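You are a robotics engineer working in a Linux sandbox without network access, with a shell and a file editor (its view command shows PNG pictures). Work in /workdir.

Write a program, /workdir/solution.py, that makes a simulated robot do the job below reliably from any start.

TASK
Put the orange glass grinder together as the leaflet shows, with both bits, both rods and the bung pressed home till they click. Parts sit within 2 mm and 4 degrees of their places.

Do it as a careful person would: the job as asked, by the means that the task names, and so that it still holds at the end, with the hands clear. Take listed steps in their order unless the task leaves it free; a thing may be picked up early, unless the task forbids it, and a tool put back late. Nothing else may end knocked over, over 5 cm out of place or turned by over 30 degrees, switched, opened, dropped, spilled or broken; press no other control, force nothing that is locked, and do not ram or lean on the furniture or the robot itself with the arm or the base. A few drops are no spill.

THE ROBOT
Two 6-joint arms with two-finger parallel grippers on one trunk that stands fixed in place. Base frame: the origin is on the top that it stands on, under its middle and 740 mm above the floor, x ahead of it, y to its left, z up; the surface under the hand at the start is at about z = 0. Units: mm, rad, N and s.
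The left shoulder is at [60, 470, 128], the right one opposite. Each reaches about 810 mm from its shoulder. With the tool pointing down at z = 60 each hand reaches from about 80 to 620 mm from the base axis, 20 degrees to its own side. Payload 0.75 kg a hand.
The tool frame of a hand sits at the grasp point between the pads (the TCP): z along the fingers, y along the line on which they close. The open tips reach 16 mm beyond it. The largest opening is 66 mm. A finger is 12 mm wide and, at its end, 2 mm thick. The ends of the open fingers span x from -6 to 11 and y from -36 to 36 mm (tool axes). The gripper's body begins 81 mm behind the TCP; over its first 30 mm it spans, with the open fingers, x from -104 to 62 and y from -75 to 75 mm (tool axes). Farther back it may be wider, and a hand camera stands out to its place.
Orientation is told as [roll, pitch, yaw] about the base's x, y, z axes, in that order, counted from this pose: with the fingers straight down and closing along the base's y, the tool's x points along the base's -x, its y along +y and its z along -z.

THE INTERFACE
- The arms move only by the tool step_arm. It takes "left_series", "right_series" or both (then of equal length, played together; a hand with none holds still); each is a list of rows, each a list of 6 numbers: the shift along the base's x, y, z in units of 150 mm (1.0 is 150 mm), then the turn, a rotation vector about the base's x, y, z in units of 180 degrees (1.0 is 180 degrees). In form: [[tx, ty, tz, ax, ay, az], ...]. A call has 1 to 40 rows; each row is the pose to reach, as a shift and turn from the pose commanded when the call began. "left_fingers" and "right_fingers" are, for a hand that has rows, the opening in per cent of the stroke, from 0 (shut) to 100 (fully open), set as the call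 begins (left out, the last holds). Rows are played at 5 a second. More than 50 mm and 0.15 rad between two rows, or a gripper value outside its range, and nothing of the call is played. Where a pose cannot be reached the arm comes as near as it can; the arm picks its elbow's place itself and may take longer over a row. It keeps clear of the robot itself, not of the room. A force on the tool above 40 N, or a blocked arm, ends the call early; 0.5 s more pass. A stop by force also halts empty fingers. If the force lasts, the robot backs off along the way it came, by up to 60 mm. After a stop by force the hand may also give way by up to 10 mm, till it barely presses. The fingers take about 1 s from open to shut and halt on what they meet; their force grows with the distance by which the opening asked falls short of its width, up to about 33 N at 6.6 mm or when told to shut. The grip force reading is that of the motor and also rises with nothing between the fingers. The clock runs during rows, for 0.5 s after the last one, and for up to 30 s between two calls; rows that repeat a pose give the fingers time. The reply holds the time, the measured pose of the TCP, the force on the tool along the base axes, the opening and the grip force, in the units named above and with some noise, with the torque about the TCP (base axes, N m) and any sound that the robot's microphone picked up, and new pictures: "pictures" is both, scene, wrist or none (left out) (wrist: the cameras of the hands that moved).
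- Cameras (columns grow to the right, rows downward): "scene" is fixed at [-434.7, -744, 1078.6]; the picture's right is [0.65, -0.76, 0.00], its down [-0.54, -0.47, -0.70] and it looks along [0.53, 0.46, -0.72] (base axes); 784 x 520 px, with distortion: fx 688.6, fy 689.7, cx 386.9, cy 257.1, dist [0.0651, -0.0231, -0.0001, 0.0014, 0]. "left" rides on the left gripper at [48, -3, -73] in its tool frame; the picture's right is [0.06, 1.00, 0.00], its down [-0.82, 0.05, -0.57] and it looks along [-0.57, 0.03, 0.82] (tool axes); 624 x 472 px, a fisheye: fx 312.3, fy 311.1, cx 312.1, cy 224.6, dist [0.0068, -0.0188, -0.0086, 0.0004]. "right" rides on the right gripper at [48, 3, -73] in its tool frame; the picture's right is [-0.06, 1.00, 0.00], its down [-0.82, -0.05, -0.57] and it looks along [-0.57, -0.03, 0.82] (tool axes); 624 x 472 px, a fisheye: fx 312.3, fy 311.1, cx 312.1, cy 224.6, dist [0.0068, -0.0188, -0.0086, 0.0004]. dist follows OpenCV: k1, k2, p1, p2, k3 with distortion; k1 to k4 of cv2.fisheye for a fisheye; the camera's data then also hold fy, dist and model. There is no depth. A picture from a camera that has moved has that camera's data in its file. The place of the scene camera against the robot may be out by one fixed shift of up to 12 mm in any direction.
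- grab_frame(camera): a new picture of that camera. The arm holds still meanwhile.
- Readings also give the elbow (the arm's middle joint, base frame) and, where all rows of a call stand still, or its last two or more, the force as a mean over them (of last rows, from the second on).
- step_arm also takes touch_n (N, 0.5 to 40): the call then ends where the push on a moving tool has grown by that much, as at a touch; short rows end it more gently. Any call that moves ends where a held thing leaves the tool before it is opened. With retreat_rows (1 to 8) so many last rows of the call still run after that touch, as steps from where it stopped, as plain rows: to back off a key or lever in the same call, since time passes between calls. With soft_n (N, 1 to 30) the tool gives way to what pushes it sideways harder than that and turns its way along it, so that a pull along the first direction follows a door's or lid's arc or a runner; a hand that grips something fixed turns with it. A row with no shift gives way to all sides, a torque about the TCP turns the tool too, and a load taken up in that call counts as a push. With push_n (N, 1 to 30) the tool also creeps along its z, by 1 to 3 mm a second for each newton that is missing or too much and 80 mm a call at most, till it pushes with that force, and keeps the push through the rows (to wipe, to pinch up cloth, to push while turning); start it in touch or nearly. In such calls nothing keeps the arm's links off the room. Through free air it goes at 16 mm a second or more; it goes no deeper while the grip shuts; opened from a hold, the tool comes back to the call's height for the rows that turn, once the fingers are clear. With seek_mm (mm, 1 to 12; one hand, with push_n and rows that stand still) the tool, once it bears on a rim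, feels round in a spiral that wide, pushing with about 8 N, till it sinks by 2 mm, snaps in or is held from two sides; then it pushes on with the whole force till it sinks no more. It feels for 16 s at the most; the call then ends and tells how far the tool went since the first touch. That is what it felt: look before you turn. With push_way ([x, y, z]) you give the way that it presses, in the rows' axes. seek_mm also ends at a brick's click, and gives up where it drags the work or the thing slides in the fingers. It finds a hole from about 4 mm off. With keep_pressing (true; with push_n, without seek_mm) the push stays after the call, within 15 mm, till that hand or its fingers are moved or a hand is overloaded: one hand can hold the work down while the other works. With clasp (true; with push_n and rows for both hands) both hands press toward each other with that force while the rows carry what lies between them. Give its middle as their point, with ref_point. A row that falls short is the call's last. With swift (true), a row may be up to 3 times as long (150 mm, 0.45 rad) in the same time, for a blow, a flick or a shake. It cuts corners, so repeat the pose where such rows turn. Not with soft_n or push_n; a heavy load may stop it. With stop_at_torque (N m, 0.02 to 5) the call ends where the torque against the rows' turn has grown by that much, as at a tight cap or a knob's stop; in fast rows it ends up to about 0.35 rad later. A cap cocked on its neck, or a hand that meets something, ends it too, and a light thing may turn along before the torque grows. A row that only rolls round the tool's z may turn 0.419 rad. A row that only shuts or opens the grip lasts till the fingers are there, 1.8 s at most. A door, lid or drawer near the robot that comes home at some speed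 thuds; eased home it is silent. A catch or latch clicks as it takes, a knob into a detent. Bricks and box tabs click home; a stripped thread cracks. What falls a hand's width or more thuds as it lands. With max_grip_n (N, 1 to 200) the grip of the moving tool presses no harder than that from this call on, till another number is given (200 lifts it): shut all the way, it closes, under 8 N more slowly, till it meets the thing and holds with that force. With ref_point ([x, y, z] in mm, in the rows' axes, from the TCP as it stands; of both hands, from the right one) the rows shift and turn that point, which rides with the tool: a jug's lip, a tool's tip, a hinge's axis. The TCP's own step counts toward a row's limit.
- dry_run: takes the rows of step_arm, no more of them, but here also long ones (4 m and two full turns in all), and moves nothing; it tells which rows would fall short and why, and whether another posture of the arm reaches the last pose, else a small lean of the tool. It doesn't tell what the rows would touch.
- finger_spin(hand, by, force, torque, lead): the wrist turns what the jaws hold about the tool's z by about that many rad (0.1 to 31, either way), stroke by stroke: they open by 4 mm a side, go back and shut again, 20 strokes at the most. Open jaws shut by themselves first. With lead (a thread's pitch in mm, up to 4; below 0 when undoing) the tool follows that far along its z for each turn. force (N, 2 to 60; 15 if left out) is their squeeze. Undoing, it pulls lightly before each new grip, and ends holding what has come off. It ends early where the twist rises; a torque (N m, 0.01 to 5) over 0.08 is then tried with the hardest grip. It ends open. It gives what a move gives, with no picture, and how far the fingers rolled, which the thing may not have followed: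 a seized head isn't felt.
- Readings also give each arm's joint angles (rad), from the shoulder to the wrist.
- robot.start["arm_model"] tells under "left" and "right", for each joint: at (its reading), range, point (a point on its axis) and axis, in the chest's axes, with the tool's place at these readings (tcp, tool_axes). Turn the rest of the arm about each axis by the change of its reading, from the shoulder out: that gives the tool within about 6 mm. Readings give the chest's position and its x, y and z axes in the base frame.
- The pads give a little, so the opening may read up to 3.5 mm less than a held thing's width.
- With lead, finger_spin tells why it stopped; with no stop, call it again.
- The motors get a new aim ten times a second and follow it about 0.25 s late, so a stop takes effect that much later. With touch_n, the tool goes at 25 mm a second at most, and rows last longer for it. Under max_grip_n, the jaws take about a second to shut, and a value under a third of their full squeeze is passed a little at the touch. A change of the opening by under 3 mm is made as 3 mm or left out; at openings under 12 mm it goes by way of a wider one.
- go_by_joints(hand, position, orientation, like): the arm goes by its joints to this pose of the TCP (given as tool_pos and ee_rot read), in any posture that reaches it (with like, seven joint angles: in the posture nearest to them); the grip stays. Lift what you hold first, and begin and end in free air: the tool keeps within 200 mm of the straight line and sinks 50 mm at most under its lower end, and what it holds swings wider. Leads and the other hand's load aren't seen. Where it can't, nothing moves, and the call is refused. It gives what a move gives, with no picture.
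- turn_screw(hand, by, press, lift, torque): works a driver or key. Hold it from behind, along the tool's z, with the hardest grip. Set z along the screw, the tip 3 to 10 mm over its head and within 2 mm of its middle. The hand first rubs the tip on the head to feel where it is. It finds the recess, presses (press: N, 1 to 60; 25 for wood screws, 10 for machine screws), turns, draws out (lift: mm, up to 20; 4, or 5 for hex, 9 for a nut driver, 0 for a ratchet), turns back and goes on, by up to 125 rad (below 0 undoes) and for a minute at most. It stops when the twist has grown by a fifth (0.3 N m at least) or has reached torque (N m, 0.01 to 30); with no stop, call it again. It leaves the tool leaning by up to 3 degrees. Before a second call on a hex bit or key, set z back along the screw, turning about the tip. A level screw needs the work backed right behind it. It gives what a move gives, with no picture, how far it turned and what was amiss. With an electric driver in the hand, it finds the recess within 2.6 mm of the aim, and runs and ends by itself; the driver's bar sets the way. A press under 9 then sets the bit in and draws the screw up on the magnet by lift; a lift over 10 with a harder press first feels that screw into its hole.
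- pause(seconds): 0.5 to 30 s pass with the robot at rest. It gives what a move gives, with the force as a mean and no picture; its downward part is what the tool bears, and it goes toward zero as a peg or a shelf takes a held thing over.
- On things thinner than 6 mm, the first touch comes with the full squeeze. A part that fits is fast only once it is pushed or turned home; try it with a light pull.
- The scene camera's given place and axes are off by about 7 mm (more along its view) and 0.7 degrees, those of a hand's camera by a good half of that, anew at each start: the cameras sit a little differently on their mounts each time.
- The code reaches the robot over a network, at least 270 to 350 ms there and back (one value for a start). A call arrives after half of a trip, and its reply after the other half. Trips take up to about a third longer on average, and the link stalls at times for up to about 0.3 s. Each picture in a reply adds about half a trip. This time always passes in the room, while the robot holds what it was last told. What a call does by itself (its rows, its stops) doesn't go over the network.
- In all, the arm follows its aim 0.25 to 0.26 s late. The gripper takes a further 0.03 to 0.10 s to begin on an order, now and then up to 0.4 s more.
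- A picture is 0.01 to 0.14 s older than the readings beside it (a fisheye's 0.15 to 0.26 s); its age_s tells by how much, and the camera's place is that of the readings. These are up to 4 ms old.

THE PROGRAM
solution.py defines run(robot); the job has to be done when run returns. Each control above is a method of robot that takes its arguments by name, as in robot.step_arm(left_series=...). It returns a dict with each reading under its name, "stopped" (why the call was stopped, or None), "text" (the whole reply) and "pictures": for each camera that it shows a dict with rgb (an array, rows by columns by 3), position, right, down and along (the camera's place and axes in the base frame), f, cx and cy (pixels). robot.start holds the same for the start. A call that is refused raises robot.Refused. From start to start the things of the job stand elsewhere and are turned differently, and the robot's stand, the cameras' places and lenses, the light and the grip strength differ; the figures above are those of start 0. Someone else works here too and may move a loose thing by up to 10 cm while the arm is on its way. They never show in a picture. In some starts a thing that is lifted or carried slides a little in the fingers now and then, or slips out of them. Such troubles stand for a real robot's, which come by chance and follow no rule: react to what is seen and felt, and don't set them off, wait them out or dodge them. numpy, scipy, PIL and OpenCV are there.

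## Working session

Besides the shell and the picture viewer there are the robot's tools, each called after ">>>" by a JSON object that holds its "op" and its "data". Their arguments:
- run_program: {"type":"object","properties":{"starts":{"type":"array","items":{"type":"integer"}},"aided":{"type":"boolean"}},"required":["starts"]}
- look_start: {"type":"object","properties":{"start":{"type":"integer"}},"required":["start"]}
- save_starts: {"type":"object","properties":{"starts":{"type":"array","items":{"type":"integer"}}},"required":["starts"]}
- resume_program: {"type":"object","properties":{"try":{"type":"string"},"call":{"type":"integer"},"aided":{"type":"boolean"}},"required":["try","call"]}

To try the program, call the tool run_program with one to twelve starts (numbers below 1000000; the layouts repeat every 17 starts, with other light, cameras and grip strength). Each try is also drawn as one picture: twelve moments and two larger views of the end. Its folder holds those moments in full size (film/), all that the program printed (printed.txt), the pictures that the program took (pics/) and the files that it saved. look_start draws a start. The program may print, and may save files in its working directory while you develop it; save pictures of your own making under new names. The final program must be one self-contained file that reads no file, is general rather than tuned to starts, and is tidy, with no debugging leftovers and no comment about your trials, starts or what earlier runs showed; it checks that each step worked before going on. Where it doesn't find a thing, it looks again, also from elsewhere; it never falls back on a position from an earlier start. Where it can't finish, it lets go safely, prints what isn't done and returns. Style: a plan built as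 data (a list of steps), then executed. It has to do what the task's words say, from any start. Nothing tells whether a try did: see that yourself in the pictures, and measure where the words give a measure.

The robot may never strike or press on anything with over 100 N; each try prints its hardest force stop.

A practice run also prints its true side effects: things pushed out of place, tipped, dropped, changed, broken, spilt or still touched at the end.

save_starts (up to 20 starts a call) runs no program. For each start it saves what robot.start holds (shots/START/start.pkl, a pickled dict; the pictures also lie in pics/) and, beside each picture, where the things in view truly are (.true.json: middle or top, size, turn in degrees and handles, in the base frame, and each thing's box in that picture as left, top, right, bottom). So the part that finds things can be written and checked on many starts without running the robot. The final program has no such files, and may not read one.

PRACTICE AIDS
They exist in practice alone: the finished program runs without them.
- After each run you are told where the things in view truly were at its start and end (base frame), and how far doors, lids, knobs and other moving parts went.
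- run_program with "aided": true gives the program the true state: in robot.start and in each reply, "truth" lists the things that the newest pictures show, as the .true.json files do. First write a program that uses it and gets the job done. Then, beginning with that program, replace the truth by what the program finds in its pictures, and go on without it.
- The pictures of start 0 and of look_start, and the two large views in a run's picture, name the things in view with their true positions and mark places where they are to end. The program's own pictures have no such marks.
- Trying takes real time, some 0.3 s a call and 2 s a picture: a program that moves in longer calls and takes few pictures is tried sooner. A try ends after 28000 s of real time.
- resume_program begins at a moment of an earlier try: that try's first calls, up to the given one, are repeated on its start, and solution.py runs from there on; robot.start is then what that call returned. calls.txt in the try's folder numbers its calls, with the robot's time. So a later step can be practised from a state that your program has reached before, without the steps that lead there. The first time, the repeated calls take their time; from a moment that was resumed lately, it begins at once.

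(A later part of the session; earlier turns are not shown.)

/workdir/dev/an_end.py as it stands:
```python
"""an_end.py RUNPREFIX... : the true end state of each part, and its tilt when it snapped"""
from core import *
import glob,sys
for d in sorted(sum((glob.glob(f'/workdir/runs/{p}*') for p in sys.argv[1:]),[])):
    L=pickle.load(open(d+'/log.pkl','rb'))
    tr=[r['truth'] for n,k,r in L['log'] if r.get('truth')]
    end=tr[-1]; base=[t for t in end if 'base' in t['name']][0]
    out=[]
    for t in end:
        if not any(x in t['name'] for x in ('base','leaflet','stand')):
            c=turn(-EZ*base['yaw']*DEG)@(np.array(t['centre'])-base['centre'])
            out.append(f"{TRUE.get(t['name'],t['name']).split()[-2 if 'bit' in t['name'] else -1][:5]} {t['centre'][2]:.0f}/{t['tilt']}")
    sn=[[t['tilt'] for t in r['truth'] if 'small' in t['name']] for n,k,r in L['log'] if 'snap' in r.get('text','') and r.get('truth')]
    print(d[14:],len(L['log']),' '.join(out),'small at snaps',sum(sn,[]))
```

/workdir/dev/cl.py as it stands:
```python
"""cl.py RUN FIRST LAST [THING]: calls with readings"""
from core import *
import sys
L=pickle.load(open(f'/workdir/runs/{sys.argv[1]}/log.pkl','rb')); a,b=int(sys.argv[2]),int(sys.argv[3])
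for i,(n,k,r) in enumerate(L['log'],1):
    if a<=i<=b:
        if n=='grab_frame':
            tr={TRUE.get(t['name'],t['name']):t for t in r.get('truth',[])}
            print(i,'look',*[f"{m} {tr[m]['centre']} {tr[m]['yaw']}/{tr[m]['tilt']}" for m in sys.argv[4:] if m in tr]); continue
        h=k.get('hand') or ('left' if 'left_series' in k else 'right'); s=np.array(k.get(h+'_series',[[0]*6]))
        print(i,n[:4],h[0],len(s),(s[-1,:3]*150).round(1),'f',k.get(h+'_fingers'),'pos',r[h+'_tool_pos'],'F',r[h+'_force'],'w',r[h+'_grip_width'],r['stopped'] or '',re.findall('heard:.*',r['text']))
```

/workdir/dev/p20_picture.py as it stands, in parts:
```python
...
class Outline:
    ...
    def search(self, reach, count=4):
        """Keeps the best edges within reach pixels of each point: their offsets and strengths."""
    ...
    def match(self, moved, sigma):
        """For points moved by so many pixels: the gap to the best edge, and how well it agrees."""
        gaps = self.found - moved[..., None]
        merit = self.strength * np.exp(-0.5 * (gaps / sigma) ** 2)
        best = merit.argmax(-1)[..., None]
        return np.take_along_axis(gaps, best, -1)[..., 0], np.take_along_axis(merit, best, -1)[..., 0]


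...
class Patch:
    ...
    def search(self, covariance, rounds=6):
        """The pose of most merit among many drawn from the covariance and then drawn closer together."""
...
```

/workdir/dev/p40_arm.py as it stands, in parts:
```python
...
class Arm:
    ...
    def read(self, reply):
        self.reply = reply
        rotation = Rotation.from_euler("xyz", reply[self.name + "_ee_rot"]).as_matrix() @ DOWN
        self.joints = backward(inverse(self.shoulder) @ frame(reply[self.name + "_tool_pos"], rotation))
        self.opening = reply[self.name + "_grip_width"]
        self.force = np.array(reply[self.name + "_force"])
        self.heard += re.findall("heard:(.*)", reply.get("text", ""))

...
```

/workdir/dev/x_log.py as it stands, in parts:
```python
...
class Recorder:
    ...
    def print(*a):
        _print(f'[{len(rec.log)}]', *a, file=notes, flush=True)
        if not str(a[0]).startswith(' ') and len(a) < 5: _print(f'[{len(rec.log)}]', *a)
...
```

```bash
cd /workdir/dev; export OMP_NUM_THREADS=1; sed -n 18,25p ../runs/042_start228/notes.txt; python cl.py 042_start228 205 335 bung grid | cut -c1-200
```

```text
[196]    felt [0.5 0.5 0.3] [ 0.   3.1 12.6]
[198]    seen [0.6 0.7 0.2] 
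[201]    after True [0.67 0.71 0.3 ]
[204] bung left 0.02 tilt -15 at [ 0.  0. 16.] w 22 False
[210]    close left [13.38  1.3   0.26  0.59]
[221]    grasp [ 0.31 -3.71  0.47]
[232]    close bung [16.33  0.45 -0.73  0.53]
[239]    rim 7 [0.38 1.12 0.23]
205 step l 11 [ 12.5 -32.4 -18.3] f 56.060606060606055 pos [459.6, 46.5, 70.9] F [-10.1, 10.9, -0.1] w 37.0  []
206 look bung [458.0, 41.0, 10.0] 0.0/0 grid [277.0, -41.0, 103.0] -94.0/0
207 step l 5 [ -0.7   0.9 -14.5] f None pos [460.8, 45.4, 59.6] F [-0.9, 1.5, 3.0] w 37.0  []
208 look bung [458.0, 41.0, 10.0] 0.0/0 grid [277.0, -41.0, 103.0] -94.0/0
209 step l 5 [ -0.1   0.3 -12.9] f None pos [461.0, 45.3, 46.7] F [1.5, -2.5, 3.5] w 37.0  []
210 look bung [458.0, 41.0, 10.0] 0.0/0 grid [277.0, -41.0, 103.0] -94.0/0
211 step l 2 [-0.2  1.1 -4.5] f None pos [460.1, 45.8, 42.3] F [1.6, -1.7, 3.5] w 37.0  []
212 step l 2 [ 0.5  0.7 -3.2] f None pos [459.7, 46.4, 38.6] F [-2.1, 1.9, 2.7] w 37.0  []
213 step l 2 [ 0.8  0.2 -2.4] f None pos [460.0, 46.6, 37.6] F [-0.8, -0.3, 2.6] w 37.0  []
214 step l 2 [ 0.6  0.1 -2.4] f None pos [460.6, 47.1, 34.0] F [-2.4, 2.2, 2.5] w 37.0  []
215 step l 2 [ 0.1 -0.3 -2.4] f None pos [461.6, 45.8, 32.9] F [2.2, -1.3, 4.6] w 37.0  []
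216 step l 2 [-0.6  0.7 -2.7] f None pos [460.6, 46.8, 29.1] F [-0.9, 1.1, 3.3] w 37.0  []
217 look bung [458.0, 41.0, 10.0] 0.0/0 grid [277.0, -41.0, 103.0] -94.0/0
218 step l 2 [-0.  -0.2 -2.5] f None pos [460.1, 47.4, 25.3] F [-6.5, 6.4, 1.3] w 37.0  []
219 step l 2 [ 0.4 -0.6  0.2] f None pos [460.3, 47.4, 24.8] F [-5.9, 5.7, 1.8] w 37.0  []
220 step l 2 [ 0.3 -0.6  0.2] f None pos [461.4, 46.4, 24.5] F [3.6, -2.4, 2.4] w 37.0  []
221 step l 2 [-0.5  0.1 -0.1] f None pos [460.9, 46.8, 22.8] F [3.4, -4.2, 2.7] w 37.0  []
222 step l 8 [0. 0. 0.] f 0.0 pos [460.9, 46.9, 22.5] F [-2.2, 2.1, 2.2] w 19.5  []
223 step l 10 [ 0.2 -0.8 69.4] f None pos [459.5, 47.9, 66.2] F [1.4, -0.7, -6.1] w 19.5  []
224 look bung [457.0, 42.0, 53.0] 0.0/1 grid [277.0, -41.0, 103.0] -94.0/0
225 step l 18 [-223.5 -113.1   64.6] f None pos [239.6, -66.9, 162.0] F [2.1, -1.8, 4.1] w 19.5  []
226 look bung [234.0, -75.0, 149.0] -14.0/1 grid [277.0, -41.0, 103.0] -94.0/0
227 step l 17 [ 2.5 -0.6  0.3] f None pos [240.1, -69.3, 158.9] F [0.3, -2.5, 2.9] w 19.5  []
228 look bung [234.0, -75.0, 144.0] -9.0/10 grid [277.0, -41.0, 103.0] -94.0/0
229 step l 4 [ 0.4  4.1 13.8] f None pos [240.7, -66.6, 148.7] F [7.9, -25.0, 5.1] w 20.6  []
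230 look bung [235.0, -72.0, 134.0] -8.0/10 grid [277.0, -41.0, 103.0] -94.0/0
231 step l 5 [ -3.   -2.4 -19.4] f None pos [240.0, -66.1, 130.6] F [6.5, -18.5, 2.2] w 20.6  []
232 look bung [235.0, -74.0, 117.0] -8.0/1 grid [277.0, -41.0, 103.0] -94.0/0
233 step l 2 [-0.1 -0.3 -2.4] f None pos [239.8, -66.5, 130.8] F [5.3, -13.7, 1.2] w 20.6  []
234 step l 2 [ 0.1  0.  -2.5] f None pos [239.7, -67.1, 126.7] F [4.8, -17.9, 2.0] w 20.6  []
235 step l 2 [ 0.2  0.5 -1.6] f None pos [239.3, -66.8, 125.3] F [5.3, -13.3, 0.1] w 20.6  []
236 look bung [234.0, -74.0, 112.0] -9.0/1 grid [277.0, -41.0, 103.0] -94.0/0
237 step l 2 [ 0.5  0.1 -2.5] f None pos [239.3, -67.2, 125.6] F [4.9, -15.2, 1.4] w 20.6  []
238 step l 2 [ 0.5  0.4 -2.6] f None pos [239.2, -66.6, 121.2] F [4.7, -16.8, 2.4] w 20.6  []
239 step l 2 [0.6 0.  0. ] f None pos [239.6, -66.4, 121.4] F [1.6, -7.4, -1.7] w 20.6  []
240 step l 2 [ 0.2 -0.1 -2.5] f None pos [239.8, -66.1, 121.9] F [3.2, -12.3, 2.3] w 20.6  []
241 step l 2 [ 0.1 -0.3 -2.4] f None pos [240.1, -67.0, 122.0] F [2.8, -9.7, 2.1] w 20.6  []
242 step l 2 [-0.2  0.4 -2.6] f None pos [240.4, -67.0, 120.7] F [4.0, -13.3, 3.9] w 20.6  []
243 look bung [235.0, -75.0, 108.0] -9.0/1 grid [277.0, -42.0, 103.0] -94.0/0
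244 step l 11 [-0.   0.1 -2. ] f None pos [240.2, -66.7, 119.9] F [5.2, -13.9, 5.5] w 20.6  []
245 look bung [235.0, -75.0, 107.0] -8.0/1 grid [277.0, -41.0, 103.0] -94.0/0
246 step l 11 [-0.   0.2 -2. ] f None pos [240.4, -66.7, 120.3] F [-0.8, 2.3, -2.7] w 20.6  []
247 look bung [235.0, -74.0, 107.0] -8.0/1 grid [277.0, -41.0, 103.0] -94.0/0
248 step l 11 [-0.   0.1 -2. ] f None pos [240.5, -67.0, 120.3] F [-0.3, 1.8, -1.5] w 20.6  []
249 look bung [235.0, -75.0, 107.0] -8.0/2 grid [277.0, -42.0, 103.0] -94.0/0
250 go_b l 1 [0 0 0] f None pos [240.5, -67.4, 120.6] F [2.3, -9.5, 1.7] w 20.6  []
251 look bung [235.0, -75.0, 109.0] -9.0/1 grid [277.0, -42.0, 103.0] -94.0/0
252 step l 7 [-0.4  1.8 41.2] f None pos [240.2, -66.2, 148.1] F [0.2, -0.4, -5.5] w 20.6  []
253 look bung [235.0, -74.0, 136.0] -9.0/1 grid [277.0, -41.0, 103.0] -94.0/0
254 step l 4 [ -0.5  -1.7 -10.7] f None pos [241.8, -67.5, 143.2] F [6.3, -15.9, 2.5] w 20.6  []
255 look bung [236.0, -75.0, 131.0] -8.0/1 grid [277.0, -41.0, 103.0] -94.0/0
256 step l 5 [-1.4 -0.3 -9.7] f None pos [240.8, -67.7, 134.7] F [5.4, -14.8, 2.9] w 20.6  []
257 look bung [235.0, -76.0, 123.0] -8.0/1 grid [277.0, -41.0, 103.0] -94.0/0
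258 step l 2 [-0.1  0.6 -2.8] f None pos [240.3, -67.4, 131.1] F [5.0, -14.6, 3.0] w 20.6  []
259 step l 2 [ 0.2  0.4 -2.6] f None pos [240.1, -67.1, 129.2] F [4.2, -14.7, 2.4] w 20.6  []
260 step l 2 [ 0.4  0.2 -2.5] f None pos [240.0, -66.7, 126.0] F [5.2, -14.6, 2.4] w 20.6  []
261 step l 2 [ 0.5 -0.1 -1.7] f None pos [239.8, -66.3, 124.3] F [4.8, -14.6, 3.0] w 20.6  []
262 step l 2 [ 0.6 -0.3  0.2] f None pos [239.8, -66.3, 124.5] F [2.2, -5.4, -1.1] w 20.6  []
263 step l 2 [ 0.6 -0.3  0.2] f None pos [239.8, -66.3, 124.8] F [0.5, -3.3, -2.3] w 20.6  []
264 look bung [234.0, -74.0, 113.0] -9.0/1 grid [277.0, -41.0, 103.0] -94.0/0
265 step l 2 [ 0.5 -0.3 -2.4] f None pos [240.0, -66.4, 126.0] F [1.5, -6.1, 0.8] w 20.6  []
266 step l 2 [ 0.3 -0.2 -2.4] f None pos [240.6, -67.7, 126.4] F [2.7, -9.0, 2.1] w 20.6  []
267 step l 2 [-0.1  0.8 -2.7] f None pos [240.3, -66.9, 122.0] F [3.8, -11.7, 1.3] w 20.6  []
268 step l 2 [ 0.2  0.2 -2.5] f None pos [240.5, -66.8, 120.3] F [3.5, -13.4, 2.5] w 20.6  []
269 step l 2 [ 0.   0.2 -2.5] f None pos [240.5, -66.9, 118.5] F [4.2, -13.5, 5.9] w 20.6  []
270 step l 2 [ 0.   0.3 -2.6] f None pos [240.5, -66.9, 118.0] F [4.7, -13.4, 6.4] w 20.6  []
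271 step l 2 [ 0.   0.4 -2.6] f None pos [240.7, -66.8, 117.8] F [3.0, -12.9, 7.2] w 20.6  []
272 step l 2 [-0.2  0.4 -2.6] f None pos [240.7, -66.7, 117.8] F [2.7, -6.9, 4.0] w 20.6  []
273 look bung [235.0, -75.0, 106.0] -8.0/3 grid [278.0, -42.0, 103.0] -94.0/0
274 step l 11 [-0.   0.2 -2. ] f None pos [240.5, -65.9, 117.8] F [3.5, -9.2, 8.3] w 20.6  []
275 look bung [235.0, -74.0, 106.0] -8.0/3 grid [278.0, -41.0, 103.0] -94.0/0
276 step l 11 [-0.   0.2 -2. ] f None pos [240.5, -66.4, 118.1] F [0.2, -3.4, 3.2] w 20.6  []
277 look bung [235.0, -75.0, 107.0] -9.0/3 grid [278.0, -42.0, 103.0] -94.0/0
278 step l 11 [-0.   0.3 -2. ] f None pos [240.4, -66.5, 117.9] F [1.7, -7.5, 6.4] w 20.6  []
279 look bung [235.0, -75.0, 106.0] -9.0/3 grid [278.0, -42.0, 103.0] -94.0/0
280 go_b l 1 [0 0 0] f None pos [240.5, -66.3, 117.9] F [1.7, -6.0, 4.0] w 20.6  []
281 look bung [235.0, -75.0, 107.0] -9.0/3 grid [278.0, -42.0, 103.0] -94.0/0
282 step l 11 [-0.5  1.3 -9.3] f None pos [240.6, -66.6, 117.5] F [-0.2, 0.4, 1.1] w 20.6  []
283 look bung [235.0, -75.0, 106.0] -9.0/3 grid [278.0, -42.0, 103.0] -94.0/0
284 step l 11 [-0.6  1.5 -8.9] f None pos [240.2, -66.4, 116.3] F [4.8, -10.5, 10.5] w 20.6  []
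285 look bung [235.0, -75.0, 105.0] -9.0/3 grid [277.0, -42.0, 102.0] -94.0/0
286 step l 11 [-0.6  1.6 -9.3] f None pos [240.1, -66.0, 115.9] F [2.0, -7.2, 13.8] w 20.6  []
287 look bung [235.0, -74.0, 104.0] -9.0/3 grid [277.0, -41.0, 102.0] -94.0/0
288 step l 11 [-0.7  1.7 -8.5] f None pos [240.2, -65.2, 114.0] F [-2.4, 5.9, 11.5] w 20.6  []
289 look bung [235.0, -73.0, 102.0] -9.0/3 grid [277.0, -41.0, 102.0] -94.0/0
290 step l 11 [ -0.7   2.  -10. ] f None pos [240.1, -65.2, 113.9] F [-1.4, 4.1, 19.3] w 20.6  []
291 look bung [235.0, -74.0, 102.0] -9.0/3 grid [277.0, -41.0, 102.0] -94.0/0
292 step l 11 [-0.7  2.  -8. ] f None pos [240.1, -65.2, 113.8] F [-0.7, -2.3, 26.4] w 20.6  []
293 look bung [235.0, -73.0, 102.0] -9.0/3 grid [277.0, -41.0, 102.0] -94.0/0
294 step l 11 [-0.8  2.1 -8. ] f None pos [240.1, -65.2, 113.8] F [-1.7, 3.4, 28.5] w 20.6  []
295 look bung [235.0, -73.0, 102.0] -9.0/3 grid [277.0, -41.0, 102.0] -94.0/0
296 step l 11 [-0.  0. -0.] f None pos [240.2, -65.2, 113.8] F [0.2, 0.8, 28.6] w 20.6  []
297 look bung [235.0, -73.0, 102.0] -9.0/3 grid [277.0, -41.0, 102.0] -94.0/0
298 step l 11 [0. 0. 0.] f None pos [240.2, -65.2, 113.8] F [1.1, -2.4, 28.8] w 20.6  []
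299 look bung [235.0, -73.0, 102.0] -9.0/3 grid [277.0, -41.0, 102.0] -94.0/0
300 step l 11 [0. 0. 0.] f None pos [240.1, -65.2, 113.8] F [-2.3, 7.1, 26.1] w 20.6  []
301 look bung [235.0, -73.0, 102.0] -9.0/3 grid [277.0, -41.0, 102.0] -94.0/0
302 step l 11 [0. 0. 0.] f None pos [240.1, -65.2, 113.8] F [-1.8, 3.8, 27.8] w 20.6  []
303 look bung [235.0, -73.0, 102.0] -9.0/3 grid [277.0, -41.0, 102.0] -94.0/0
304 step l 11 [0. 0. 0.] f None pos [240.2, -65.2, 113.8] F [-0.2, 1.1, 29.4] w 20.6  []
305 look bung [235.0, -73.0, 102.0] -9.0/3 grid [277.0, -41.0, 102.0] -94.0/0
306 step l 11 [0. 0. 0.] f None pos [240.2, -65.2, 113.8] F [-0.8, 1.5, 27.1] w 20.6  []
307 look bung [235.0, -73.0, 102.0] -9.0/3 grid [277.0, -41.0, 102.0] -94.0/0
308 go_b l 1 [0 0 0] f None pos [240.0, -64.9, 114.3] F [-1.4, 7.2, -3.7] w 20.6  []
309 step l 5 [-0.4  1.8 31.9] f None pos [239.3, -64.2, 128.3] F [0.4, -1.3, -6.8] w 20.6  []
310 step l 3 [0. 0. 0.] f None pos [239.2, -64.2, 129.4] F [0.8, -3.4, -5.5] w 20.6  []
311 step l 7 [-0.5  2.3 29.7] f None pos [239.5, -63.3, 159.4] F [0.6, -2.6, -5.7] w 20.6  []
312 step l 40 [-111.8  152.   -99.9] f None pos [127.6, 91.7, 94.0] F [1.0, -1.6, 4.3] w 20.6  []
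313 step l 4 [ -3.1  -2.2 -19.4] f None pos [125.1, 89.4, 73.9] F [0.0, -1.4, 3.7] w 20.6  []
314 look bung [118.0, 81.0, 61.0] -3.0/3 grid [158.0, 117.0, 51.0] -89.0/12
315 step l 6 [  1.5   1.1 -21.1] f None pos [125.1, 88.8, 51.4] F [-0.9, -1.3, 3.2] w 20.6  []
316 look bung [118.0, 81.0, 38.0] -4.0/2 grid [158.0, 117.0, 28.0] -89.0/11
317 step l 5 [  1.4  -0.2 -17.4] f None pos [127.3, 88.6, 34.7] F [-0.1, -1.9, 4.2] w 20.6  []
318 look bung [120.0, 80.0, 18.0] -3.0/0 grid [160.0, 117.0, 16.0] -90.0/3
319 step l 2 [-0.1  0.2 -5.3] f None pos [127.5, 88.7, 29.8] F [-0.2, -1.1, 4.7] w 20.6  []
320 step l 2 [-0.   0.2 -4. ] f None pos [127.6, 88.5, 28.2] F [0.7, -0.5, 9.2] w 20.6  []
321 go_b l 1 [0 0 0] f None pos [127.4, 88.5, 28.1] F [-0.1, -0.4, -1.5] w 20.6  []
322 step l 6 [0. 0. 0.] f 56.060606060606055 pos [127.1, 88.4, 28.2] F [-0.8, 0.4, -1.2] w 36.6  []
323 step l 10 [-1.9  0.  52.2] f None pos [126.4, 89.7, 71.9] F [-0.7, -0.5, -6.6] w 36.6  []
324 step l 22 [159.3 385.4 240.1] f None pos [288.5, 469.7, 319.9] F [2.1, -1.3, -3.8] w 36.6  []
325 step r 25 [-124.   549.4 -197.1] f 100.0 pos [163.8, 73.4, 123.3] F [-5.5, -17.5, -3.9] w 65.9  []
326 step r 3 [-7.6  3.9 -4.2] f 100.0 pos [155.9, 78.0, 118.7] F [-4.1, -17.8, -2.8] w 65.9  []
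327 look bung [120.0, 80.0, 12.0] -3.0/0 grid [159.0, 116.0, 12.0] -89.0/0
328 step r 39 [-41.7  10.6 -41.4] f 56.060606060606055 pos [112.7, 88.9, 77.3] F [0.0, -13.3, 0.1] w 37.0  []
329 look bung [120.0, 80.0, 12.0] -3.0/0 grid [159.0, 116.0, 12.0] -89.0/0
330 step r 4 [  4.6  -2.6 -11.4] f None pos [115.1, 88.6, 67.1] F [-1.1, 4.5, 3.8] w 37.0  []
331 look bung [120.0, 80.0, 12.0] -3.0/0 grid [159.0, 116.0, 12.0] -89.0/0
332 step r 5 [ -0.1  -0.3 -14. ] f None pos [115.3, 89.1, 55.7] F [-0.6, 3.2, 4.3] w 37.0  []
333 look bung [120.0, 80.0, 12.0] -3.0/0 grid [159.0, 116.0, 12.0] -89.0/0
334 step r 2 [-0.8 -0.5 -4.8] f None pos [116.5, 88.3, 50.8] F [0.6, 4.0, 4.5] w 37.0  []
335 step r 2 [-1.7  0.  -3.6] f None pos [115.6, 87.5, 47.0] F [0.3, 0.4, 3.1] w 37.0  []
```

```bash
cd /workdir/dev; cat p30_hand.py; cat p55_view.py
```

```text
# ------------------------------------------------------------------ the hand as its camera sees it

PAD = frame((2.5, 0, 11))  # the spot between the pads that takes hold of a thing, in the tool
# Corners of a finger in tool axes, y counted from the pad: tip (two), back, far edge, knuckle, root.
TIP_NEAR, TIP_FAR, BACK, FAR = (8.04, 0.24, 17.05), (-2.0, -0.2, 15.86), (15.86, 20.33, -25), (-25.55, 6.46, -48)
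KNUCKLE = [(17.5, 26, -35), (28, 24, -48), (25.5, 27, -55), (17, 30, -73), (10, 30, -90), (-35, 6, -85), (-29, 7, -56)]


def finger_points(corners, side, opening):
    return (np.array(corners, float) + [0, opening / 2, 0]) * [1, side, 1]


def finger_shape(opening):
    shape = Shape(1.0)
    for side in (1, -1):
        for a, b, start, end, n, inward in ((TIP_NEAR, TIP_FAR, 0.2, 0.8, 5, side * EY),
                                            (TIP_NEAR, BACK, 0.08, 0.8, 30, -EX),
                                            (TIP_FAR, FAR, 0.04, 0.85, 40, side * EY)):
            a, b = finger_points([a, b], side, opening)
            shape.edge(a + np.outer(np.linspace(start, end, n), b - a), unit(b - a), 1.0, inward)
    return shape


def camera_mount(pictures, side, opening):
    """Where the camera truly sits on the tool, from where its pictures show the fingers."""
    axes = [[0.06 * side, -0.8167, -0.574], [0.9982, 0.049 * side, 0.0344 * side], [0, -0.575, 0.8181]]
    drawn = frame((47.6, -3 * side, -73.1), Rotation.from_matrix(axes).as_matrix())
    fits = [Fit(picture, finger_shape(opening), inverse(drawn), spread(3, 3, 5, 0.25, 0.25, 0.25), seed=seed)
            for picture in pictures for seed in range(3)]
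    return inverse(max(fits, key=lambda fit: fit.score).pose)


def mask_fingers(picture, mount, opening):
    """Takes the fingers and the gripper's body out of the picture's clear area."""
    covered = np.zeros_like(picture.clear)
    for side in (1, -1):
        corners = finger_points([FAR, TIP_FAR, TIP_NEAR, BACK] + KNUCKLE + [FAR], side, opening)
        path = np.concatenate([np.linspace(a, b, 8) for a, b in zip(corners, corners[1:])])
        cv2.fillPoly(covered, [np.rint(picture.project(apply(inverse(mount), path))).astype(np.int32)], 1)
    covered[425:] = 1
    picture.clear[cv2.dilate(covered, cv2.getStructuringElement(cv2.MORPH_ELLIPSE, (7, 7))) > 0] = 0


# ------------------------------------------------------------------ finding things in a picture

STILL = spread(0.1, 0.1, 0.15, 0.05, 0.05, 0.05)


class Sight:
    """How a thing expected at some pose, with that covariance, shows in a picture.

    Colours narrow down a vague pose before the edges are fitted. A thing that rides on another,
    or in a hand, mirrors what is near it; so its edges count for more than its colours.
    """

    def __init__(self, view, shape, T, covariance, others, parent=None):
        picture, self.fit, self.score, self.support, self.merit = view.picture, None, 0.0, 0.0, 0.0
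        patch = Patch(picture, shape, T, others)
        self.distance = np.linalg.norm(apply(T, np.mean(shape.bounds, 0)))
        reach = np.ptp(shape.bounds, axis=0).max() / 2
        vague = np.sqrt(np.trace(covariance[:3, :3]) + reach ** 2 * np.trace(covariance[3:, 3:])) / self.distance > 0.016
        vague &= parent is None
        if vague and len(patch.points) > 30:
            patch = Patch(picture, shape, patch.search(covariance), others)
            patch = Patch(picture, shape, patch.search(covariance / 16, 4), others)
        _, self.agreement, self.share = patch.rate()
        if not vague or self.share > 0.1 and self.agreement > 0.25:
            fit = functools.partial(Fit, picture, shape, others=others, parent=parent)
            self.fit = fit(patch.pose, covariance, slack=3.0 if vague else None)
            # A pattern nearly fits one period aside, too.
            while shape.period and self.fit.support > 40 and self.fit.score < 0.76:
                beside = [self.fit.pose @ frame(shape.period * way) for way in (EX, -EX, EY, -EY)]
                best = max((fit(pose, spread(1, 1, 1, 1, 1, 1)) for pose in beside), key=lambda other: other.merit)
                if best.merit < self.fit.merit + 12:
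                    break
                self.fit = best
            self.score, self.support, self.merit = self.fit.score, self.fit.support, self.fit.merit
            _, self.agreement, self.share = Patch(picture, shape, self.fit.pose, others).rate()
        pixels = np.median(np.ptp(shape.bounds, axis=0)) * picture.focal[0] / self.distance
        self.agreement = min(1.0, self.agreement * (1 + 6 / pixels))  # blur dulls the colours of what looks small
        self.worth = self.score * self.agreement
        self.good = self.support > 6 and self.score > 0.38 and self.agreement > 0.4 and self.worth > 0.24
        enough = 0.34 if parent in HANDS else 0.44 if parent and reach < 20 else 0.52
        self.good |= not vague and self.support > 10 and self.score > enough


class View:
    """A picture of a hand's camera, held against the belief."""

    def __init__(self, belief, hand, picture):
        self.belief, self.hand, self.picture, self.camera = belief, hand, picture, hand + " camera"
        self.seen, self.hints = [], []

    def bodies(self, but=()):
        """The known things, as the camera should see them."""
        b = self.belief
        things = [(KINDS[name].shape, b.where(name, self.camera)) for name in b.things() if name not in but]
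        return things + [(FIXED, inverse(b.where(self.camera)))]

    def shows(self, name):
        """The share of the thing that should be in view."""
        return Patch(self.picture, KINDS[name].shape, self.belief.where(name, self.camera), self.bodies([name])).rate()[2]

    def sight(self, name, slack=0, start=np.zeros(6)):
        b = self.belief
        T, covariance = nudge(b.where(name, self.camera), start), b.doubt(name, self.camera) + self.blur(name) + slack
        return Sight(self, KINDS[name].shape, T, covariance, self.bodies([name]), b.parent[name])

    def blur(self, name):
        """What a fit is off by, beyond its own noise."""
        kind = KINDS[name]
        far = np.linalg.norm(apply(self.belief.where(name, self.camera), kind.middle)) / 100
        mm, degrees = 0.05 + 0.08 * far, 0.05 + 5 * far / kind.size.max()
        return spread(mm, mm, mm, degrees, degrees, degrees)

    def learn(self, name, sight, limit=60):
        """Takes a sight into the belief, unless it is poor or at odds with it."""
        if not sight.good:
            return False
        measured = (name, self.camera, sight.fit.pose, sight.fit.info, sight.fit.pull, self.blur(name))
        sight.surprise = self.belief.surprise(*measured)
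        if sight.surprise < limit:
            self.belief.observe(*measured)
            self.belief.scores[name] = max(sight.score, self.belief.scores.get(name, 0))
        return sight.surprise < limit

    def floors(self, ray, but):
        """The heights of the flat tops on which a small thing on that ray could stand."""
        eye = self.belief.where(self.camera)
        way, heights = eye[:3, :3] @ ray, np.arange(140, 0, -2.0)
        tops = self.belief.tops(eye[:3, 3] + np.outer((heights - eye[2, 3]) / way[2], way), but)
        tops = tops[(heights - tops < 26) & np.logical_and.accumulate(heights > tops)]
        return [floor for floor in (0, STAND_TOP, TOP, TOP + LEDGE + PLATE) if np.sum(np.abs(tops - floor) < 5) > 2]

    def blobs(self, kind, but):
        """Rays to spots of the thing's colours that nothing known accounts for, with the heights of the tops under them."""
        picture, eye = self.picture, self.belief.where(self.camera)
        mask = (np.max([picture.likeness(c) for c in kind.colours], 0) > 0.5) & (picture.clear > 0)
        v, u = (2 * i for i in np.nonzero(mask[::2, ::2]))
        rays = picture.rays(np.c_[u, v])
        down = rays @ eye[:3, :3].T
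        ground = eye[:3, 3] - down * (eye[2, 3] / np.minimum(down[:, 2:], -1e-3))
        colour, inner = (cast_all(self.bodies(but), rays, shrink)[2] for shrink in (-3.0, 1.5))
        alike = [NAMES.index(c) for c in kind.colours + ["white"] * ("steel" in kind.colours)]
        keep = (np.abs(ground[:, :2] - (300, 0)) < (480, 700)).all(1) & ~np.isin(colour, alike)
        keep &= (colour > 0) == (inner > 0)  # along an outline, colours mix
        if "leaflet" in self.belief.things() and "leaflet" not in but:
            keep &= np.isinf(cast_all([(KINDS["leaflet"].shape, self.belief.where("leaflet", self.camera))], rays, -6.0)[0])
        mask = np.zeros((mask.shape[0] // 2 + 1, mask.shape[1] // 2 + 1), np.uint8)
        mask[v[keep] // 2, u[keep] // 2] = 1
        count, labels = cv2.connectedComponents(cv2.dilate(mask, np.ones((3, 3), np.uint8)))
        label, table, found = labels[v // 2, u // 2] * keep, picture.likeness("table")[::2, ::2] > 0.4, []
        for i in np.flatnonzero(np.bincount(label, minlength=count)[1:] > 2) + 1:
            ray = unit(rays[label == i].mean(0))
            slope = -(eye[2, :3] @ ray)
            heights = slope > 0.35 and (self.floors(ray, but) or [0] * int(kind.size.max() > 100))
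            if not heights:
                continue
            area = np.sum(label == i) * (2 * (eye[2, 3] - heights[0]) / slope / picture.focal[0]) ** 2
            blob = (labels == i).astype(np.uint8)[:table.shape[0], :table.shape[1]]
            ring = (cv2.dilate(blob, np.ones((5, 5), np.uint8)) > blob) & (picture.clear[::2, ::2] > 0)
            ratio = area / np.prod(np.sort(kind.size)[1:])
            if 0.03 < ratio < 4 and (np.mean(colour[label == i] > 0) > 0.5 or table[ring].sum() > 0.3 * ring.sum()):
                found.append((abs(np.log(ratio / 0.7)), ray, heights))
        return [blob[1:] for blob in sorted(found, key=lambda blob: blob[0])[:4]]

    def attempt(self, shape, guess, covariance, but, odds=1):
        """The sight of a shape near a guessed pose, with its rank among other guesses."""
        self.belief.place("guess", guess, None, covariance)
        T, doubt = self.belief.where("guess", self.camera), self.belief.doubt("guess", self.camera)
        sight = Sight(self, shape, T, doubt + STILL, self.bodies(but))
        sight.guess, sight.covariance = guess, covariance
        sight.rank = (sight.good, odds * sight.worth * sight.support * sight.distance)
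        return sight

    def guesses(self, kind, shape, rest, ray, height, others):
        """Poses in which the thing would rest so with its colour on that ray, the likeliest first."""
        eye, rated, size = self.belief.where(self.camera), [], kind.size.max()
        same = kind.repeats if abs(rest[2, 2]) > 0.99 else 1
        for yaw in np.arange(0, 360 / same, 22.5 if size > 100 else 30) if same else [0]:
            T = frame((0, 0, height), turn(EZ * yaw * DEG)) @ rest
            middle, way = apply(T, kind.marked), eye[:3, :3] @ ray
            T = frame(eye[:3, 3] + way * (middle[2] - eye[2, 3]) / way[2] - middle) @ T
            patch = Patch(self.picture, shape, inverse(eye) @ T, others)
            for mm in (5,) if size < 100 else (35, 10) if rest is not kind.rests[0] else ():
                if len(patch.points) > 30:
                    patch = Patch(self.picture, shape, patch.search(lying(T, mm, 10), 3), others)
            rated.append((patch.rate()[0], eye @ patch.pose))
        return [T for _, T in sorted(rated, key=lambda pair: -pair[0])]

    def examine(self, name, ray, heights, but):
        """The best sight of the thing on that ray."""
        kind, others, sights = KINDS[name], self.bodies(but), []
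        load = {rider: self.belief.where(rider, name)[:3, 3] for rider in self.belief.riders(name)}
        load = ON_STAND if name == "stand" and name not in self.belief.things() else load
        shape, mm = kind.shape.loaded([(KINDS[rider].shape, shift) for rider, shift in load.items()]), 0.15 * kind.size.max()
        for rest, odds in zip(kind.rests, kind.odds):
            propped = kind.size.max() > 100 and rest is not kind.rests[0]  # what holds it up needn't be under the spot
            for height in (0, STAND_TOP / 2, STAND_TOP) if propped else heights:
                for T in self.guesses(kind, shape, rest, ray, height, others)[:6 if kind.size.max() < 25 else 2]:
                    sights.append(self.attempt(shape, T, lying(T, mm, 14, height > 0), but, odds))
        best, tested = max(sights, key=lambda sight: sight.rank), None
        while best.fit and kind.repeats == 1 and best is not tested and len(sights) < 11:
            found, tested = level(self.belief.where(self.camera) @ best.fit.pose, best.guess), best
            for quarter in range(1, 4) if kind.size[0] / kind.size[1] < 1.2 else [2]:
                T = found @ frame(rotation=turn(EZ * quarter * np.pi / 2))
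                sights.append(self.attempt(shape, T, lying(T, 0.3 * mm, 3, T[2, 3] > 1), but))
            best = max(sights, key=lambda sight: sight.rank)
        return best

    def leaflet(self):
        """Sights of the leaflet, for which each orange picture on white is taken as its view from above."""
        picture, eye = self.picture, self.belief.where(self.camera)
        paper = cv2.blur(picture.likeness("white") * picture.clear, (51, 51)) > 0.3
        printed = cv2.blur(picture.likeness("orange") * picture.clear * paper, (9, 9)) > 0.12
        _, _, boxes, _ = cv2.connectedComponentsWithStats(printed.astype(np.uint8))
        T = frame(rotation=turn(-EZ * np.pi / 2)) @ KINDS["leaflet"].rests[0]
        panel, sights = apply(T, (102, 0, 44)), []
        for box in sorted(boxes[1:], key=lambda box: -box[2] * box[3])[:8]:
            way = eye[:3, :3] @ picture.rays(box[:2] + box[2:4] / 2)
            if min(box[2:4]) > 22 and way[2] < -0.3:
                guess = frame(eye[:3, 3] + way * (panel[2] - eye[2, 3]) / way[2] - panel) @ T
                A = riding(frame((-102, 0, -44)))
                covariance = A @ lying(T, 8, 8) @ A.T + spread(1, 1, 1, 1, 0.3, 0.3)
                sights.append(self.attempt(KINDS["leaflet"].shape, guess, covariance, ["leaflet"]))
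        return [sight for sight in sights if sight.support > 16]

    def find(self, name):
        """Tells whether the thing is found anywhere in the picture. Spots that might be it are kept as hints."""
        b, kind, but = self.belief, KINDS[name], [name] + self.belief.riders(name)
        twins = [apply(b.where(n, self.camera), kind.middle) for n in b.things() if n != name and KINDS[n] is kind]
        sights = self.leaflet() if name == "leaflet" else []
        for ray, heights in [] if name == "leaflet" else self.blobs(kind, but):
            sight = self.examine(name, ray, heights, but)
            self.hints.append((sight.worth + 0.2 * (heights == [0]), name, apply(sight.guess, kind.middle)))
            rivals = [n for n in KINDS if n != name and n not in b.seated and KINDS[n].colours is kind.colours is YELLOWS]
            if sight.good and all(self.examine(n, ray, heights, but).worth < sight.worth for n in rivals):
                if all(angle_between(apply(sight.fit.pose, kind.middle), twin) * sight.distance > 25 for twin in twins):
                    sights.append(sight)
        if b.parent.get(name, "") is None and not b.riders(name) and self.shows(name) > 0.6:
            sights.append(self.attempt(kind.shape, b.where(name), lying(b.where(name), 2, 4), but))
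        sights = [s for s in sights if s.good and s.worth > 0.28 and s.score > 0.44
                  and (name == "leaflet" or s.share > 0.6 and s.distance < 620)]
        if not sights:
            return False
        best = max(sights, key=lambda sight: sight.rank)
        T = level(self.belief.where(self.camera) @ best.fit.pose, best.guess)
        for rider, shift in ON_STAND.items() if name == "stand" and name not in self.belief.things() else ():
            self.belief.place(rider, frame(shift), name, spread(0.6, 0.6, 0.3, 1.5, 1.5, 0.5))
        self.belief.place(name, T, None, best.covariance + lying(T, 60, 30) - lying(T, 0, 0))
        if not kind.repeats:  # a round thing's own turn means nothing, so it is kept from wandering
            self.belief.observe(name, None, T, np.diag([0, 0, 0, 0, 0, 1e6]))
        return self.learn(name, best, np.inf)

    def slacks(self, name):
        """Covariances of the thing's unseen moves, small and large; in the fingers it slides down and swivels."""
        belief, parent = self.belief, self.belief.parent[name]
        if parent is None:
            return [lying(belief.where(name), 4, 4)]
        if name in belief.seated:
            return [belief.PLAY / 4]
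        if parent not in HANDS:
            return [spread(1.5, 1.5, 1.5, 2, 2, 2), spread(4, 4, 4, 5, 5, 5)]
        A, down = riding(inverse(PAD) @ belief.pose[name]), np.r_[belief.where(parent)[2, :3] * (1, 0, 1), 0, 0, 0]
        return [A @ (spread(mm, 0.3, mm, 0.7, degrees, 0.7) + 16 * np.outer(down, down)) @ A.T
                for mm, degrees in ((1, 2), (2.5, 9))]

    def follow(self, name, least):
        """Learns from the thing if at least that share should be in view, and if it is about where it was.
        A held thing that fits worse than it did is looked for more widely."""
        belief, held = self.belief, self.belief.parent[name] in HANDS
        T = belief.where(name, self.camera)
        if np.linalg.norm(T[:3, 3]) > 550 or self.shows(name) < least:
            return False
        first, slacks = self.sight(name), self.slacks(name)
        if first.score > 0.62 and not held and self.learn(name, first):
            return True
        if name == "base" and "grid" in belief.seated and self.follow("grid", 0.02):  # then the base hasn't moved
            return self.learn(name, self.sight(name), 30)
        worse = held and first.score < 0.87 * belief.scores.get(name, 0)
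        for slack in slacks[1:] if worse else slacks:
            starts = [(slack, np.zeros(6))] + [(slack, start) for start in main_ways(slack) if not first.good]
            if worse:
                A = riding(inverse(PAD) @ belief.pose[name])
                starts += [(slacks[0], A[:, 4] * degrees * DEG) for degrees in range(-18, 19, 4)]
            rated = []
            for covariance, start in starts:
                sight = self.sight(name, covariance, start)
                moved = offset(T, sight.fit.pose) if sight.fit else start
                rated.append((sight.merit - 0.4 * moved @ np.linalg.solve(slack + self.blur(name), moved), sight))
            merit, second = max(rated, key=lambda pair: pair[0])
            if merit < first.merit + 1.5 + 0.03 * first.support and self.learn(name, first, 30):
                return True
            if second.good and second.score > 0.45:
                belief.loosen(name, slack)
                return self.learn(name, second)
        return False


def main_ways(covariance):
    """The three largest moves that the covariance makes likely, either way."""
    scale = np.array([1, 1, 1, 30, 30, 30])
    sizes, ways = np.linalg.eigh(covariance * np.outer(scale, scale))
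    ways = (1.5 * ways * np.sqrt(np.abs(sizes))).T[3:] / scale
    return np.vstack([ways, -ways])


def lying(T, mm, degrees, askew=False):
    """Covariance of a thing at T that may be shifted and turned on a level top."""
    A = riding(frame(rotation=T[:3, :3]))
    return A @ (spread(mm, mm, 3, 6, 6, degrees) if askew else spread(mm, mm, 0.2, 0.15, 0.15, degrees)) @ A.T


def level(T, like):
    """The pose nearest to T that rests as `like` does."""
    R = T[:3, :3] @ like[:3, :3].T
    return frame((*T[:2, 3], like[2, 3]), turn(EZ * np.arctan2(R[1, 0] - R[0, 1], R[0, 0] + R[1, 1])) @ like[:3, :3])
```

```bash
cd /workdir/runs; python3 - <<'E'
import glob,re,collections,numpy as np
D=collections.defaultdict(list)
for f in sorted(glob.glob('03[6-9]_*/notes.txt')+glob.glob('04*_*/notes.txt')):
    cur=None; L=open(f).read().split('\n')
    for i,l in enumerate(L):
        m=re.match(r'\[\d+\] (\w[\w ]*?) (left|right) \S+ tilt (\S+) at \[(.*)\] w',l)
        if m: cur=(m[1],m[2],int(m[3]),float(m[4].split()[2]))
        m=re.search(r'grasp \[(.*)\]',l)
        if m and cur:
            v=list(map(float,m[1].split())); D[cur[0]].append((v[1],v[0],cur,f.split('/')[0]))
for k,v in D.items():
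    h=np.array([x[0] for x in v]); print(k,len(h),np.percentile(h,[0,5,25,50,75,95,100]).round(1),(h<-2).mean().round(2),(h<-2.5).mean().round(2))
for x in sorted(D['bung'])[:14]: print(x)
print(collections.Counter((x[2][2],x[2][3]) for x in D['bung']))
for x in sorted(D['small bit'])[:6]: print(x)
E
```

```text
first rod 43 [-3.6 -2.1 -0.8 -0.3  0.4  0.9  1. ] 0.12 0.02
second rod 38 [-5.4 -2.4 -1.4 -0.4  0.   0.6  0.8] 0.11 0.05
shield 72 [-2.6 -2.1 -0.9 -0.2  0.4  0.8  1. ] 0.07 0.03
pan 34 [-2.2 -1.9 -0.9  0.1  0.7  0.9  1. ] 0.03 0.0
grid 72 [-2.3 -1.8 -0.8 -0.1  0.4  0.8  0.9] 0.04 0.0
bung 43 [-4.7 -4.3 -2.1 -1.1 -0.2  0.9  1. ] 0.26 0.16
sponge 42 [-3.7 -2.7 -1.  -0.3  0.1  0.7  0.8] 0.12 0.07
large bit 38 [-4.1 -3.1 -1.6 -0.3  0.2  0.7  0.9] 0.21 0.13
small bit 28 [-3.3 -1.8 -0.8 -0.6 -0.1  0.3  0.8] 0.04 0.04
(-4.68, 0.59, ('bung', 'left', -22, 16.0), '042_start228')
(-4.53, 0.34, ('bung', 'right', -15, 16.0), '039_start16')
(-4.33, 0.89, ('bung', 'right', -7, 15.0), '042_start228')
(-4.04, 0.79, ('bung', 'left', -15, 16.0), '042_start212')
(-3.71, 0.31, ('bung', 'left', -15, 16.0), '042_start228')
(-3.12, 0.4, ('bung', 'left', -15, 16.0), '039_start16')
(-2.56, 0.75, ('bung', 'left', 0, 10.0), '040_start8')
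(-2.47, 0.5, ('bung', 'right', 0, 14.0), '040_start6')
(-2.47, 0.56, ('bung', 'left', -15, 16.0), '040_start8')
(-2.4, 0.53, ('bung', 'left', -75, 14.0), '039_start3')
(-2.29, 0.79, ('bung', 'left', -22, 16.0), '039_start14')
(-1.9, 0.41, ('bung', 'right', 0, 14.0), '042_start222')
(-1.86, 0.53, ('bung', 'left', -53, 16.0), '039_start15')
(-1.77, 0.67, ('bung', 'right', -7, 15.0), '041_start204')
Counter({(-15, 16.0): 12, (-22, 16.0): 8, (-53, 16.0): 5, (-7, 15.0): 5, (0, 14.0): 4, (-60, 16.0): 3, (-30, 16.0): 2, (-75, 14.0): 1, (45, 10.0): 1, (0, 10.0): 1, (38, 16.0): 1})
(-3.26, 0.54, ('small bit', 'left', -15, 10.0), '040_start8')
(-1.86, 0.48, ('small bit', 'right', -7, 10.0), '041_start204')
(-1.64, 0.28, ('small bit', 'right', -7, 9.0), '040_start6')
(-1.15, 0.24, ('small bit', 'right', -7, 10.0), '041_start202')
(-1.08, 0.5, ('small bit', 'right', -7, 10.0), '042_start222')
(-1.02, 0.49, ('small bit', 'right', -7, 10.0), '041_start207')
```

```bash
cd /workdir/runs; grep -n "sponge" -A28 042_start213/notes.txt | sed -n 1,75p | cut -c1-140; grep -n "second rod" -A4 042_start216/notes.txt | cut -c1-140; cd ../dev; export OMP_NUM_THREADS=1; python an_end.py 042 2>&1 | tail -15
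```

```text
45:[295] sponge right -0.12 tilt 7 at [ 0.  0. 36.] w 26 False
46-[301]    close right [20.3   0.75 -0.31  0.37]
47-[313]    grasp [ 0.59 -3.67  0.43]
48:[324]    close sponge [16.86  0.44  2.31  0.58]
49-[332]    rim 22 [0.14 2.26 0.95]
50-[344]    felt [ 1.7 -0.3  1.9] [ 5.2  8.5 12.3]
51-[346]    seen [ 7.6 -1.4 13.3] 
52:[352]    close sponge [7.07 1.38 3.59 0.51]
53-[361]    rim 22 [0.36 1.68 0.9 ]
54-[374]    felt [ 1.4 -0.5  2.5] [ 3.6  6.6 10.4]
55-[376]    seen [ 7.4 -1.9 13.4] 
56:[382]    close sponge [8.7  3.36 5.7  0.54]
57-[392]    rim 22 [0.43 2.75 0.73]
58-[404]    felt [ 1.5 -1.1  2.9] [ 4.6  5.7 12.5]
59-[406]    seen [ 7.2 -3.  13. ] 
60:[407] sponge: it didn't go in
61:[417]    close sponge [12.08  0.93 -1.29  0.17]
62-[422]    rim 22 [0.11 2.92 0.21]
63-[431]    felt [ 0.2 -0.9  0.8] [ 1.9  3.6 11.3]
64-[433]    seen [ 7.3 -2.3 13. ] 
65:[439]    close sponge [6.69 1.29 4.65 0.5 ]
66-[448]    rim 22 [0.15 1.26 0.95]
67-[462]    felt [ 1.7 -1.6  2.9] [ 1.1 -0.7  8.1]
68-[464]    seen [ 9.  -1.8 14.3] 
69:[470]    close sponge [5.55 2.67 0.04 0.16]
70-[482]    rim 22 [ 1.64 -1.26  0.33]
71-[492]    felt [ 1.2 -1.5  1.3] [ 2.9  4.2 11.7]
72-[494]    seen [ 9.3 -1.  13.7] 
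73:[495] sponge: it didn't go in
74:[502]    close sponge [16.76  2.42  1.21  0.58]
75:[512] sponge right 0.43 tilt 0 at [ 0.  0. 36.] w 26 False
76-[518]    close right [19.44  1.12  0.26  0.14]
77-[532]    grasp [ 1.62 -2.71  0.48]
78:[542]    close sponge [15.6   0.42  0.44  0.31]
79-[551]    rim 22 [0.36 2.44 0.45]
80-[563]    felt [0.8 0.1 1.4] [7.9 9.2 9.3]
81-[565]    seen [0.8 0.4 1. ] 
82-[568]    after True [0.8  0.05 0.51]
83-[570]    off middle [ 0.69 -1.09  0.24  0.02 -0.02 -0.17] 1.38
84-[572] grid right -0.02 tilt 0 at [61.  0. 14.] w 3.2 False
85-[578]    close right [23.84  0.08  1.43  0.34]
86-[587]    grasp [0.58 0.16 0.26]
87-[589]    middle True [ 0.05 -1.21  0.58  0.17  0.02 -0.08]
88-[593]    middle True [ 0.   -0.91  0.61  0.15  0.02 -0.07]
89-[597]    middle True [-0.34  0.06  0.76  0.14  0.26  0.05]
90-[603]    off middle [-0.43  0.2   0.16  0.04  0.06  0.06] 0.51
91-[605] large bit right -0.19 tilt -15 at [ 0.  0. 13.] w 19 False
92-[611]    close right [22.03  0.38 -0.52  0.35]
93-[619]    grasp [0.57 0.48 0.43]
94-[624]       only ['stand', 'grid', 'large bit']
95-[629]    close large bit [16.94  0.92 -1.27  0.13]
96-[632]       only ['stand', 'grid', 'large bit']
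97-[636]    rim 30.5 [0.24 0.64 0.41]
98-[639]       only ['stand', 'grid', 'large bit']
99-[644]    felt [0.1 7.3 0.4] [ 0.1  1.2 12.1]
100-[646]       only ['stand', 'grid', 'large bit']
101-[646]    seen [0.4 7.4 0.3] 
102-[648]       only ['stand', 'grid', 'large bit']
103-[648]    circle 1.3 4 [0.4 7.5 0.2] [4.1 8.1 9.2]  
104-[650]       only ['stand', 'grid', 'large bit']
105-[650]    circle 1.3 4 [0.4 7.3 0.3] [0.4 1.9 7.4]  
106-[652]       only ['stand', 'grid', 'large bit']
109:[504] second rod right -0.29 tilt -22 at [ 0.  0. 33.] w 10 False
110-[510]    close right [25.41  0.91  1.84  0.26]
111-[523]    grasp [ 0.16 -5.4   0.37]
112:[525] second rod: the fingers missed it
113:[531] second rod left -0.25 tilt -15 at [ 0.  0. 33.] w 10 False
114-[537]    close left [26.78  0.62  0.73  0.39]
115-[545]    grasp [ 0.23 -0.01  0.51]
116:[555]    close second rod [22.86  0.37  0.58  0.18]
117-[566]    rim 14 [0.75 0.3  0.19]
118-[571]    circle 1.5 1 [0.7 8.8 1.3] [-0.4  0.6  2.3]  
119-[575]    felt [0.2 1.7 1. ] [-0.4 -0.9 11.5]
120:[577]       only ['grid', 'second rod']
121-[577]    seen [0.4 1.9 1.6] 
122-[579]    circle 1.3 4 [0.2 1.8 1.6] [-1.4 -0.1  4.4]  
123:[581]       only ['grid', 'second rod']
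124-[581]    circle 1.3 4 [0.6 1.8 0.7] [0.3 1.1 6.9]  
125-[583]    circle 1.3 4 [0.4 0.7 0.7] [-1.   5.   6.8] CLICK 
126-[585]    circle 1.3 4 [0.4 0.7 0.8] [-0.3 -4.5 17.7] CLICK 
127-[587]    circle 1.3 4 [0.4 0.7 0.9] [-2.6  2.3 16.7] CLICK 
128:[589]       only ['grid', 'second rod']
129-[589]    circle 1.3 4 [0.5 0.8 1. ] [-1.  -4.2 25.3] CLICK 
130-[593]    after True [0.55 1.38 0.26]
131-[595] shield left -0.05 tilt -22 at [ 0.  0. 93.] w 5 False
132-[601]    close left [36.    0.5  -0.26  0.38]
042_start212 807 pan 85/0 grid 103/0 spong 99/0 shiel 133/0 large 105/0 small 131/2 bung 102/1 rod 96/0 rod 96/0 small at snaps [0, 0, 2, 2, 2]
042_start213 935 pan 85/0 grid 103/0 spong 99/0 shiel 133/0 large 105/0 small 131/1 bung 101/0 rod 96/0 rod 96/0 small at snaps [0, 0, 3, 2, 1]
042_start214 690 pan 85/0 grid 103/0 spong 99/0 shiel 133/0 large 105/0 small 131/1 bung 101/0 rod 96/0 rod 96/0 small at snaps [0, 0, 2, 1, 1]
042_start215 714 pan 85/0 grid 103/0 spong 99/0 shiel 133/0 large 105/0 small 131/0 bung 101/0 rod 96/0 rod 96/0 small at snaps [0, 0, 0, 0, 0]
042_start216 656 pan 85/0 grid 103/0 spong 99/0 shiel 133/0 large 105/0 small 131/0 bung 101/0 rod 96/0 rod 96/0 small at snaps [0, 0, 3, 1, 1]
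042_start219 675 pan 85/0 grid 103/0 spong 99/0 shiel 133/0 large 105/0 small 131/1 bung 101/0 rod 96/0 rod 96/0 small at snaps [0, 0, 3, 1, 1]
042_start222 670 pan 85/0 grid 103/0 spong 99/0 shiel 133/0 large 105/0 small 131/0 bung 101/1 rod 96/0 rod 96/0 small at snaps [0, 0, 1, 0, 0]
042_start224 693 pan 85/0 grid 103/0 spong 99/0 shiel 133/0 large 105/0 small 131/0 bung 101/0 rod 96/0 rod 96/0 small at snaps [0, 0, 1, 1, 1]
042_start226 667 pan 85/0 grid 103/0 spong 99/0 shiel 133/0 large 105/0 small 131/2 bung 101/0 rod 96/0 rod 96/0 small at snaps [0, 0, 4, 2, 2]
042_start228 1090 pan 85/0 grid 12/0 spong 99/0 shiel 133/0 large 105/0 small 131/1 bung 86/0 rod 96/0 rod 96/0 small at snaps [0, 3, 1, 1]
```

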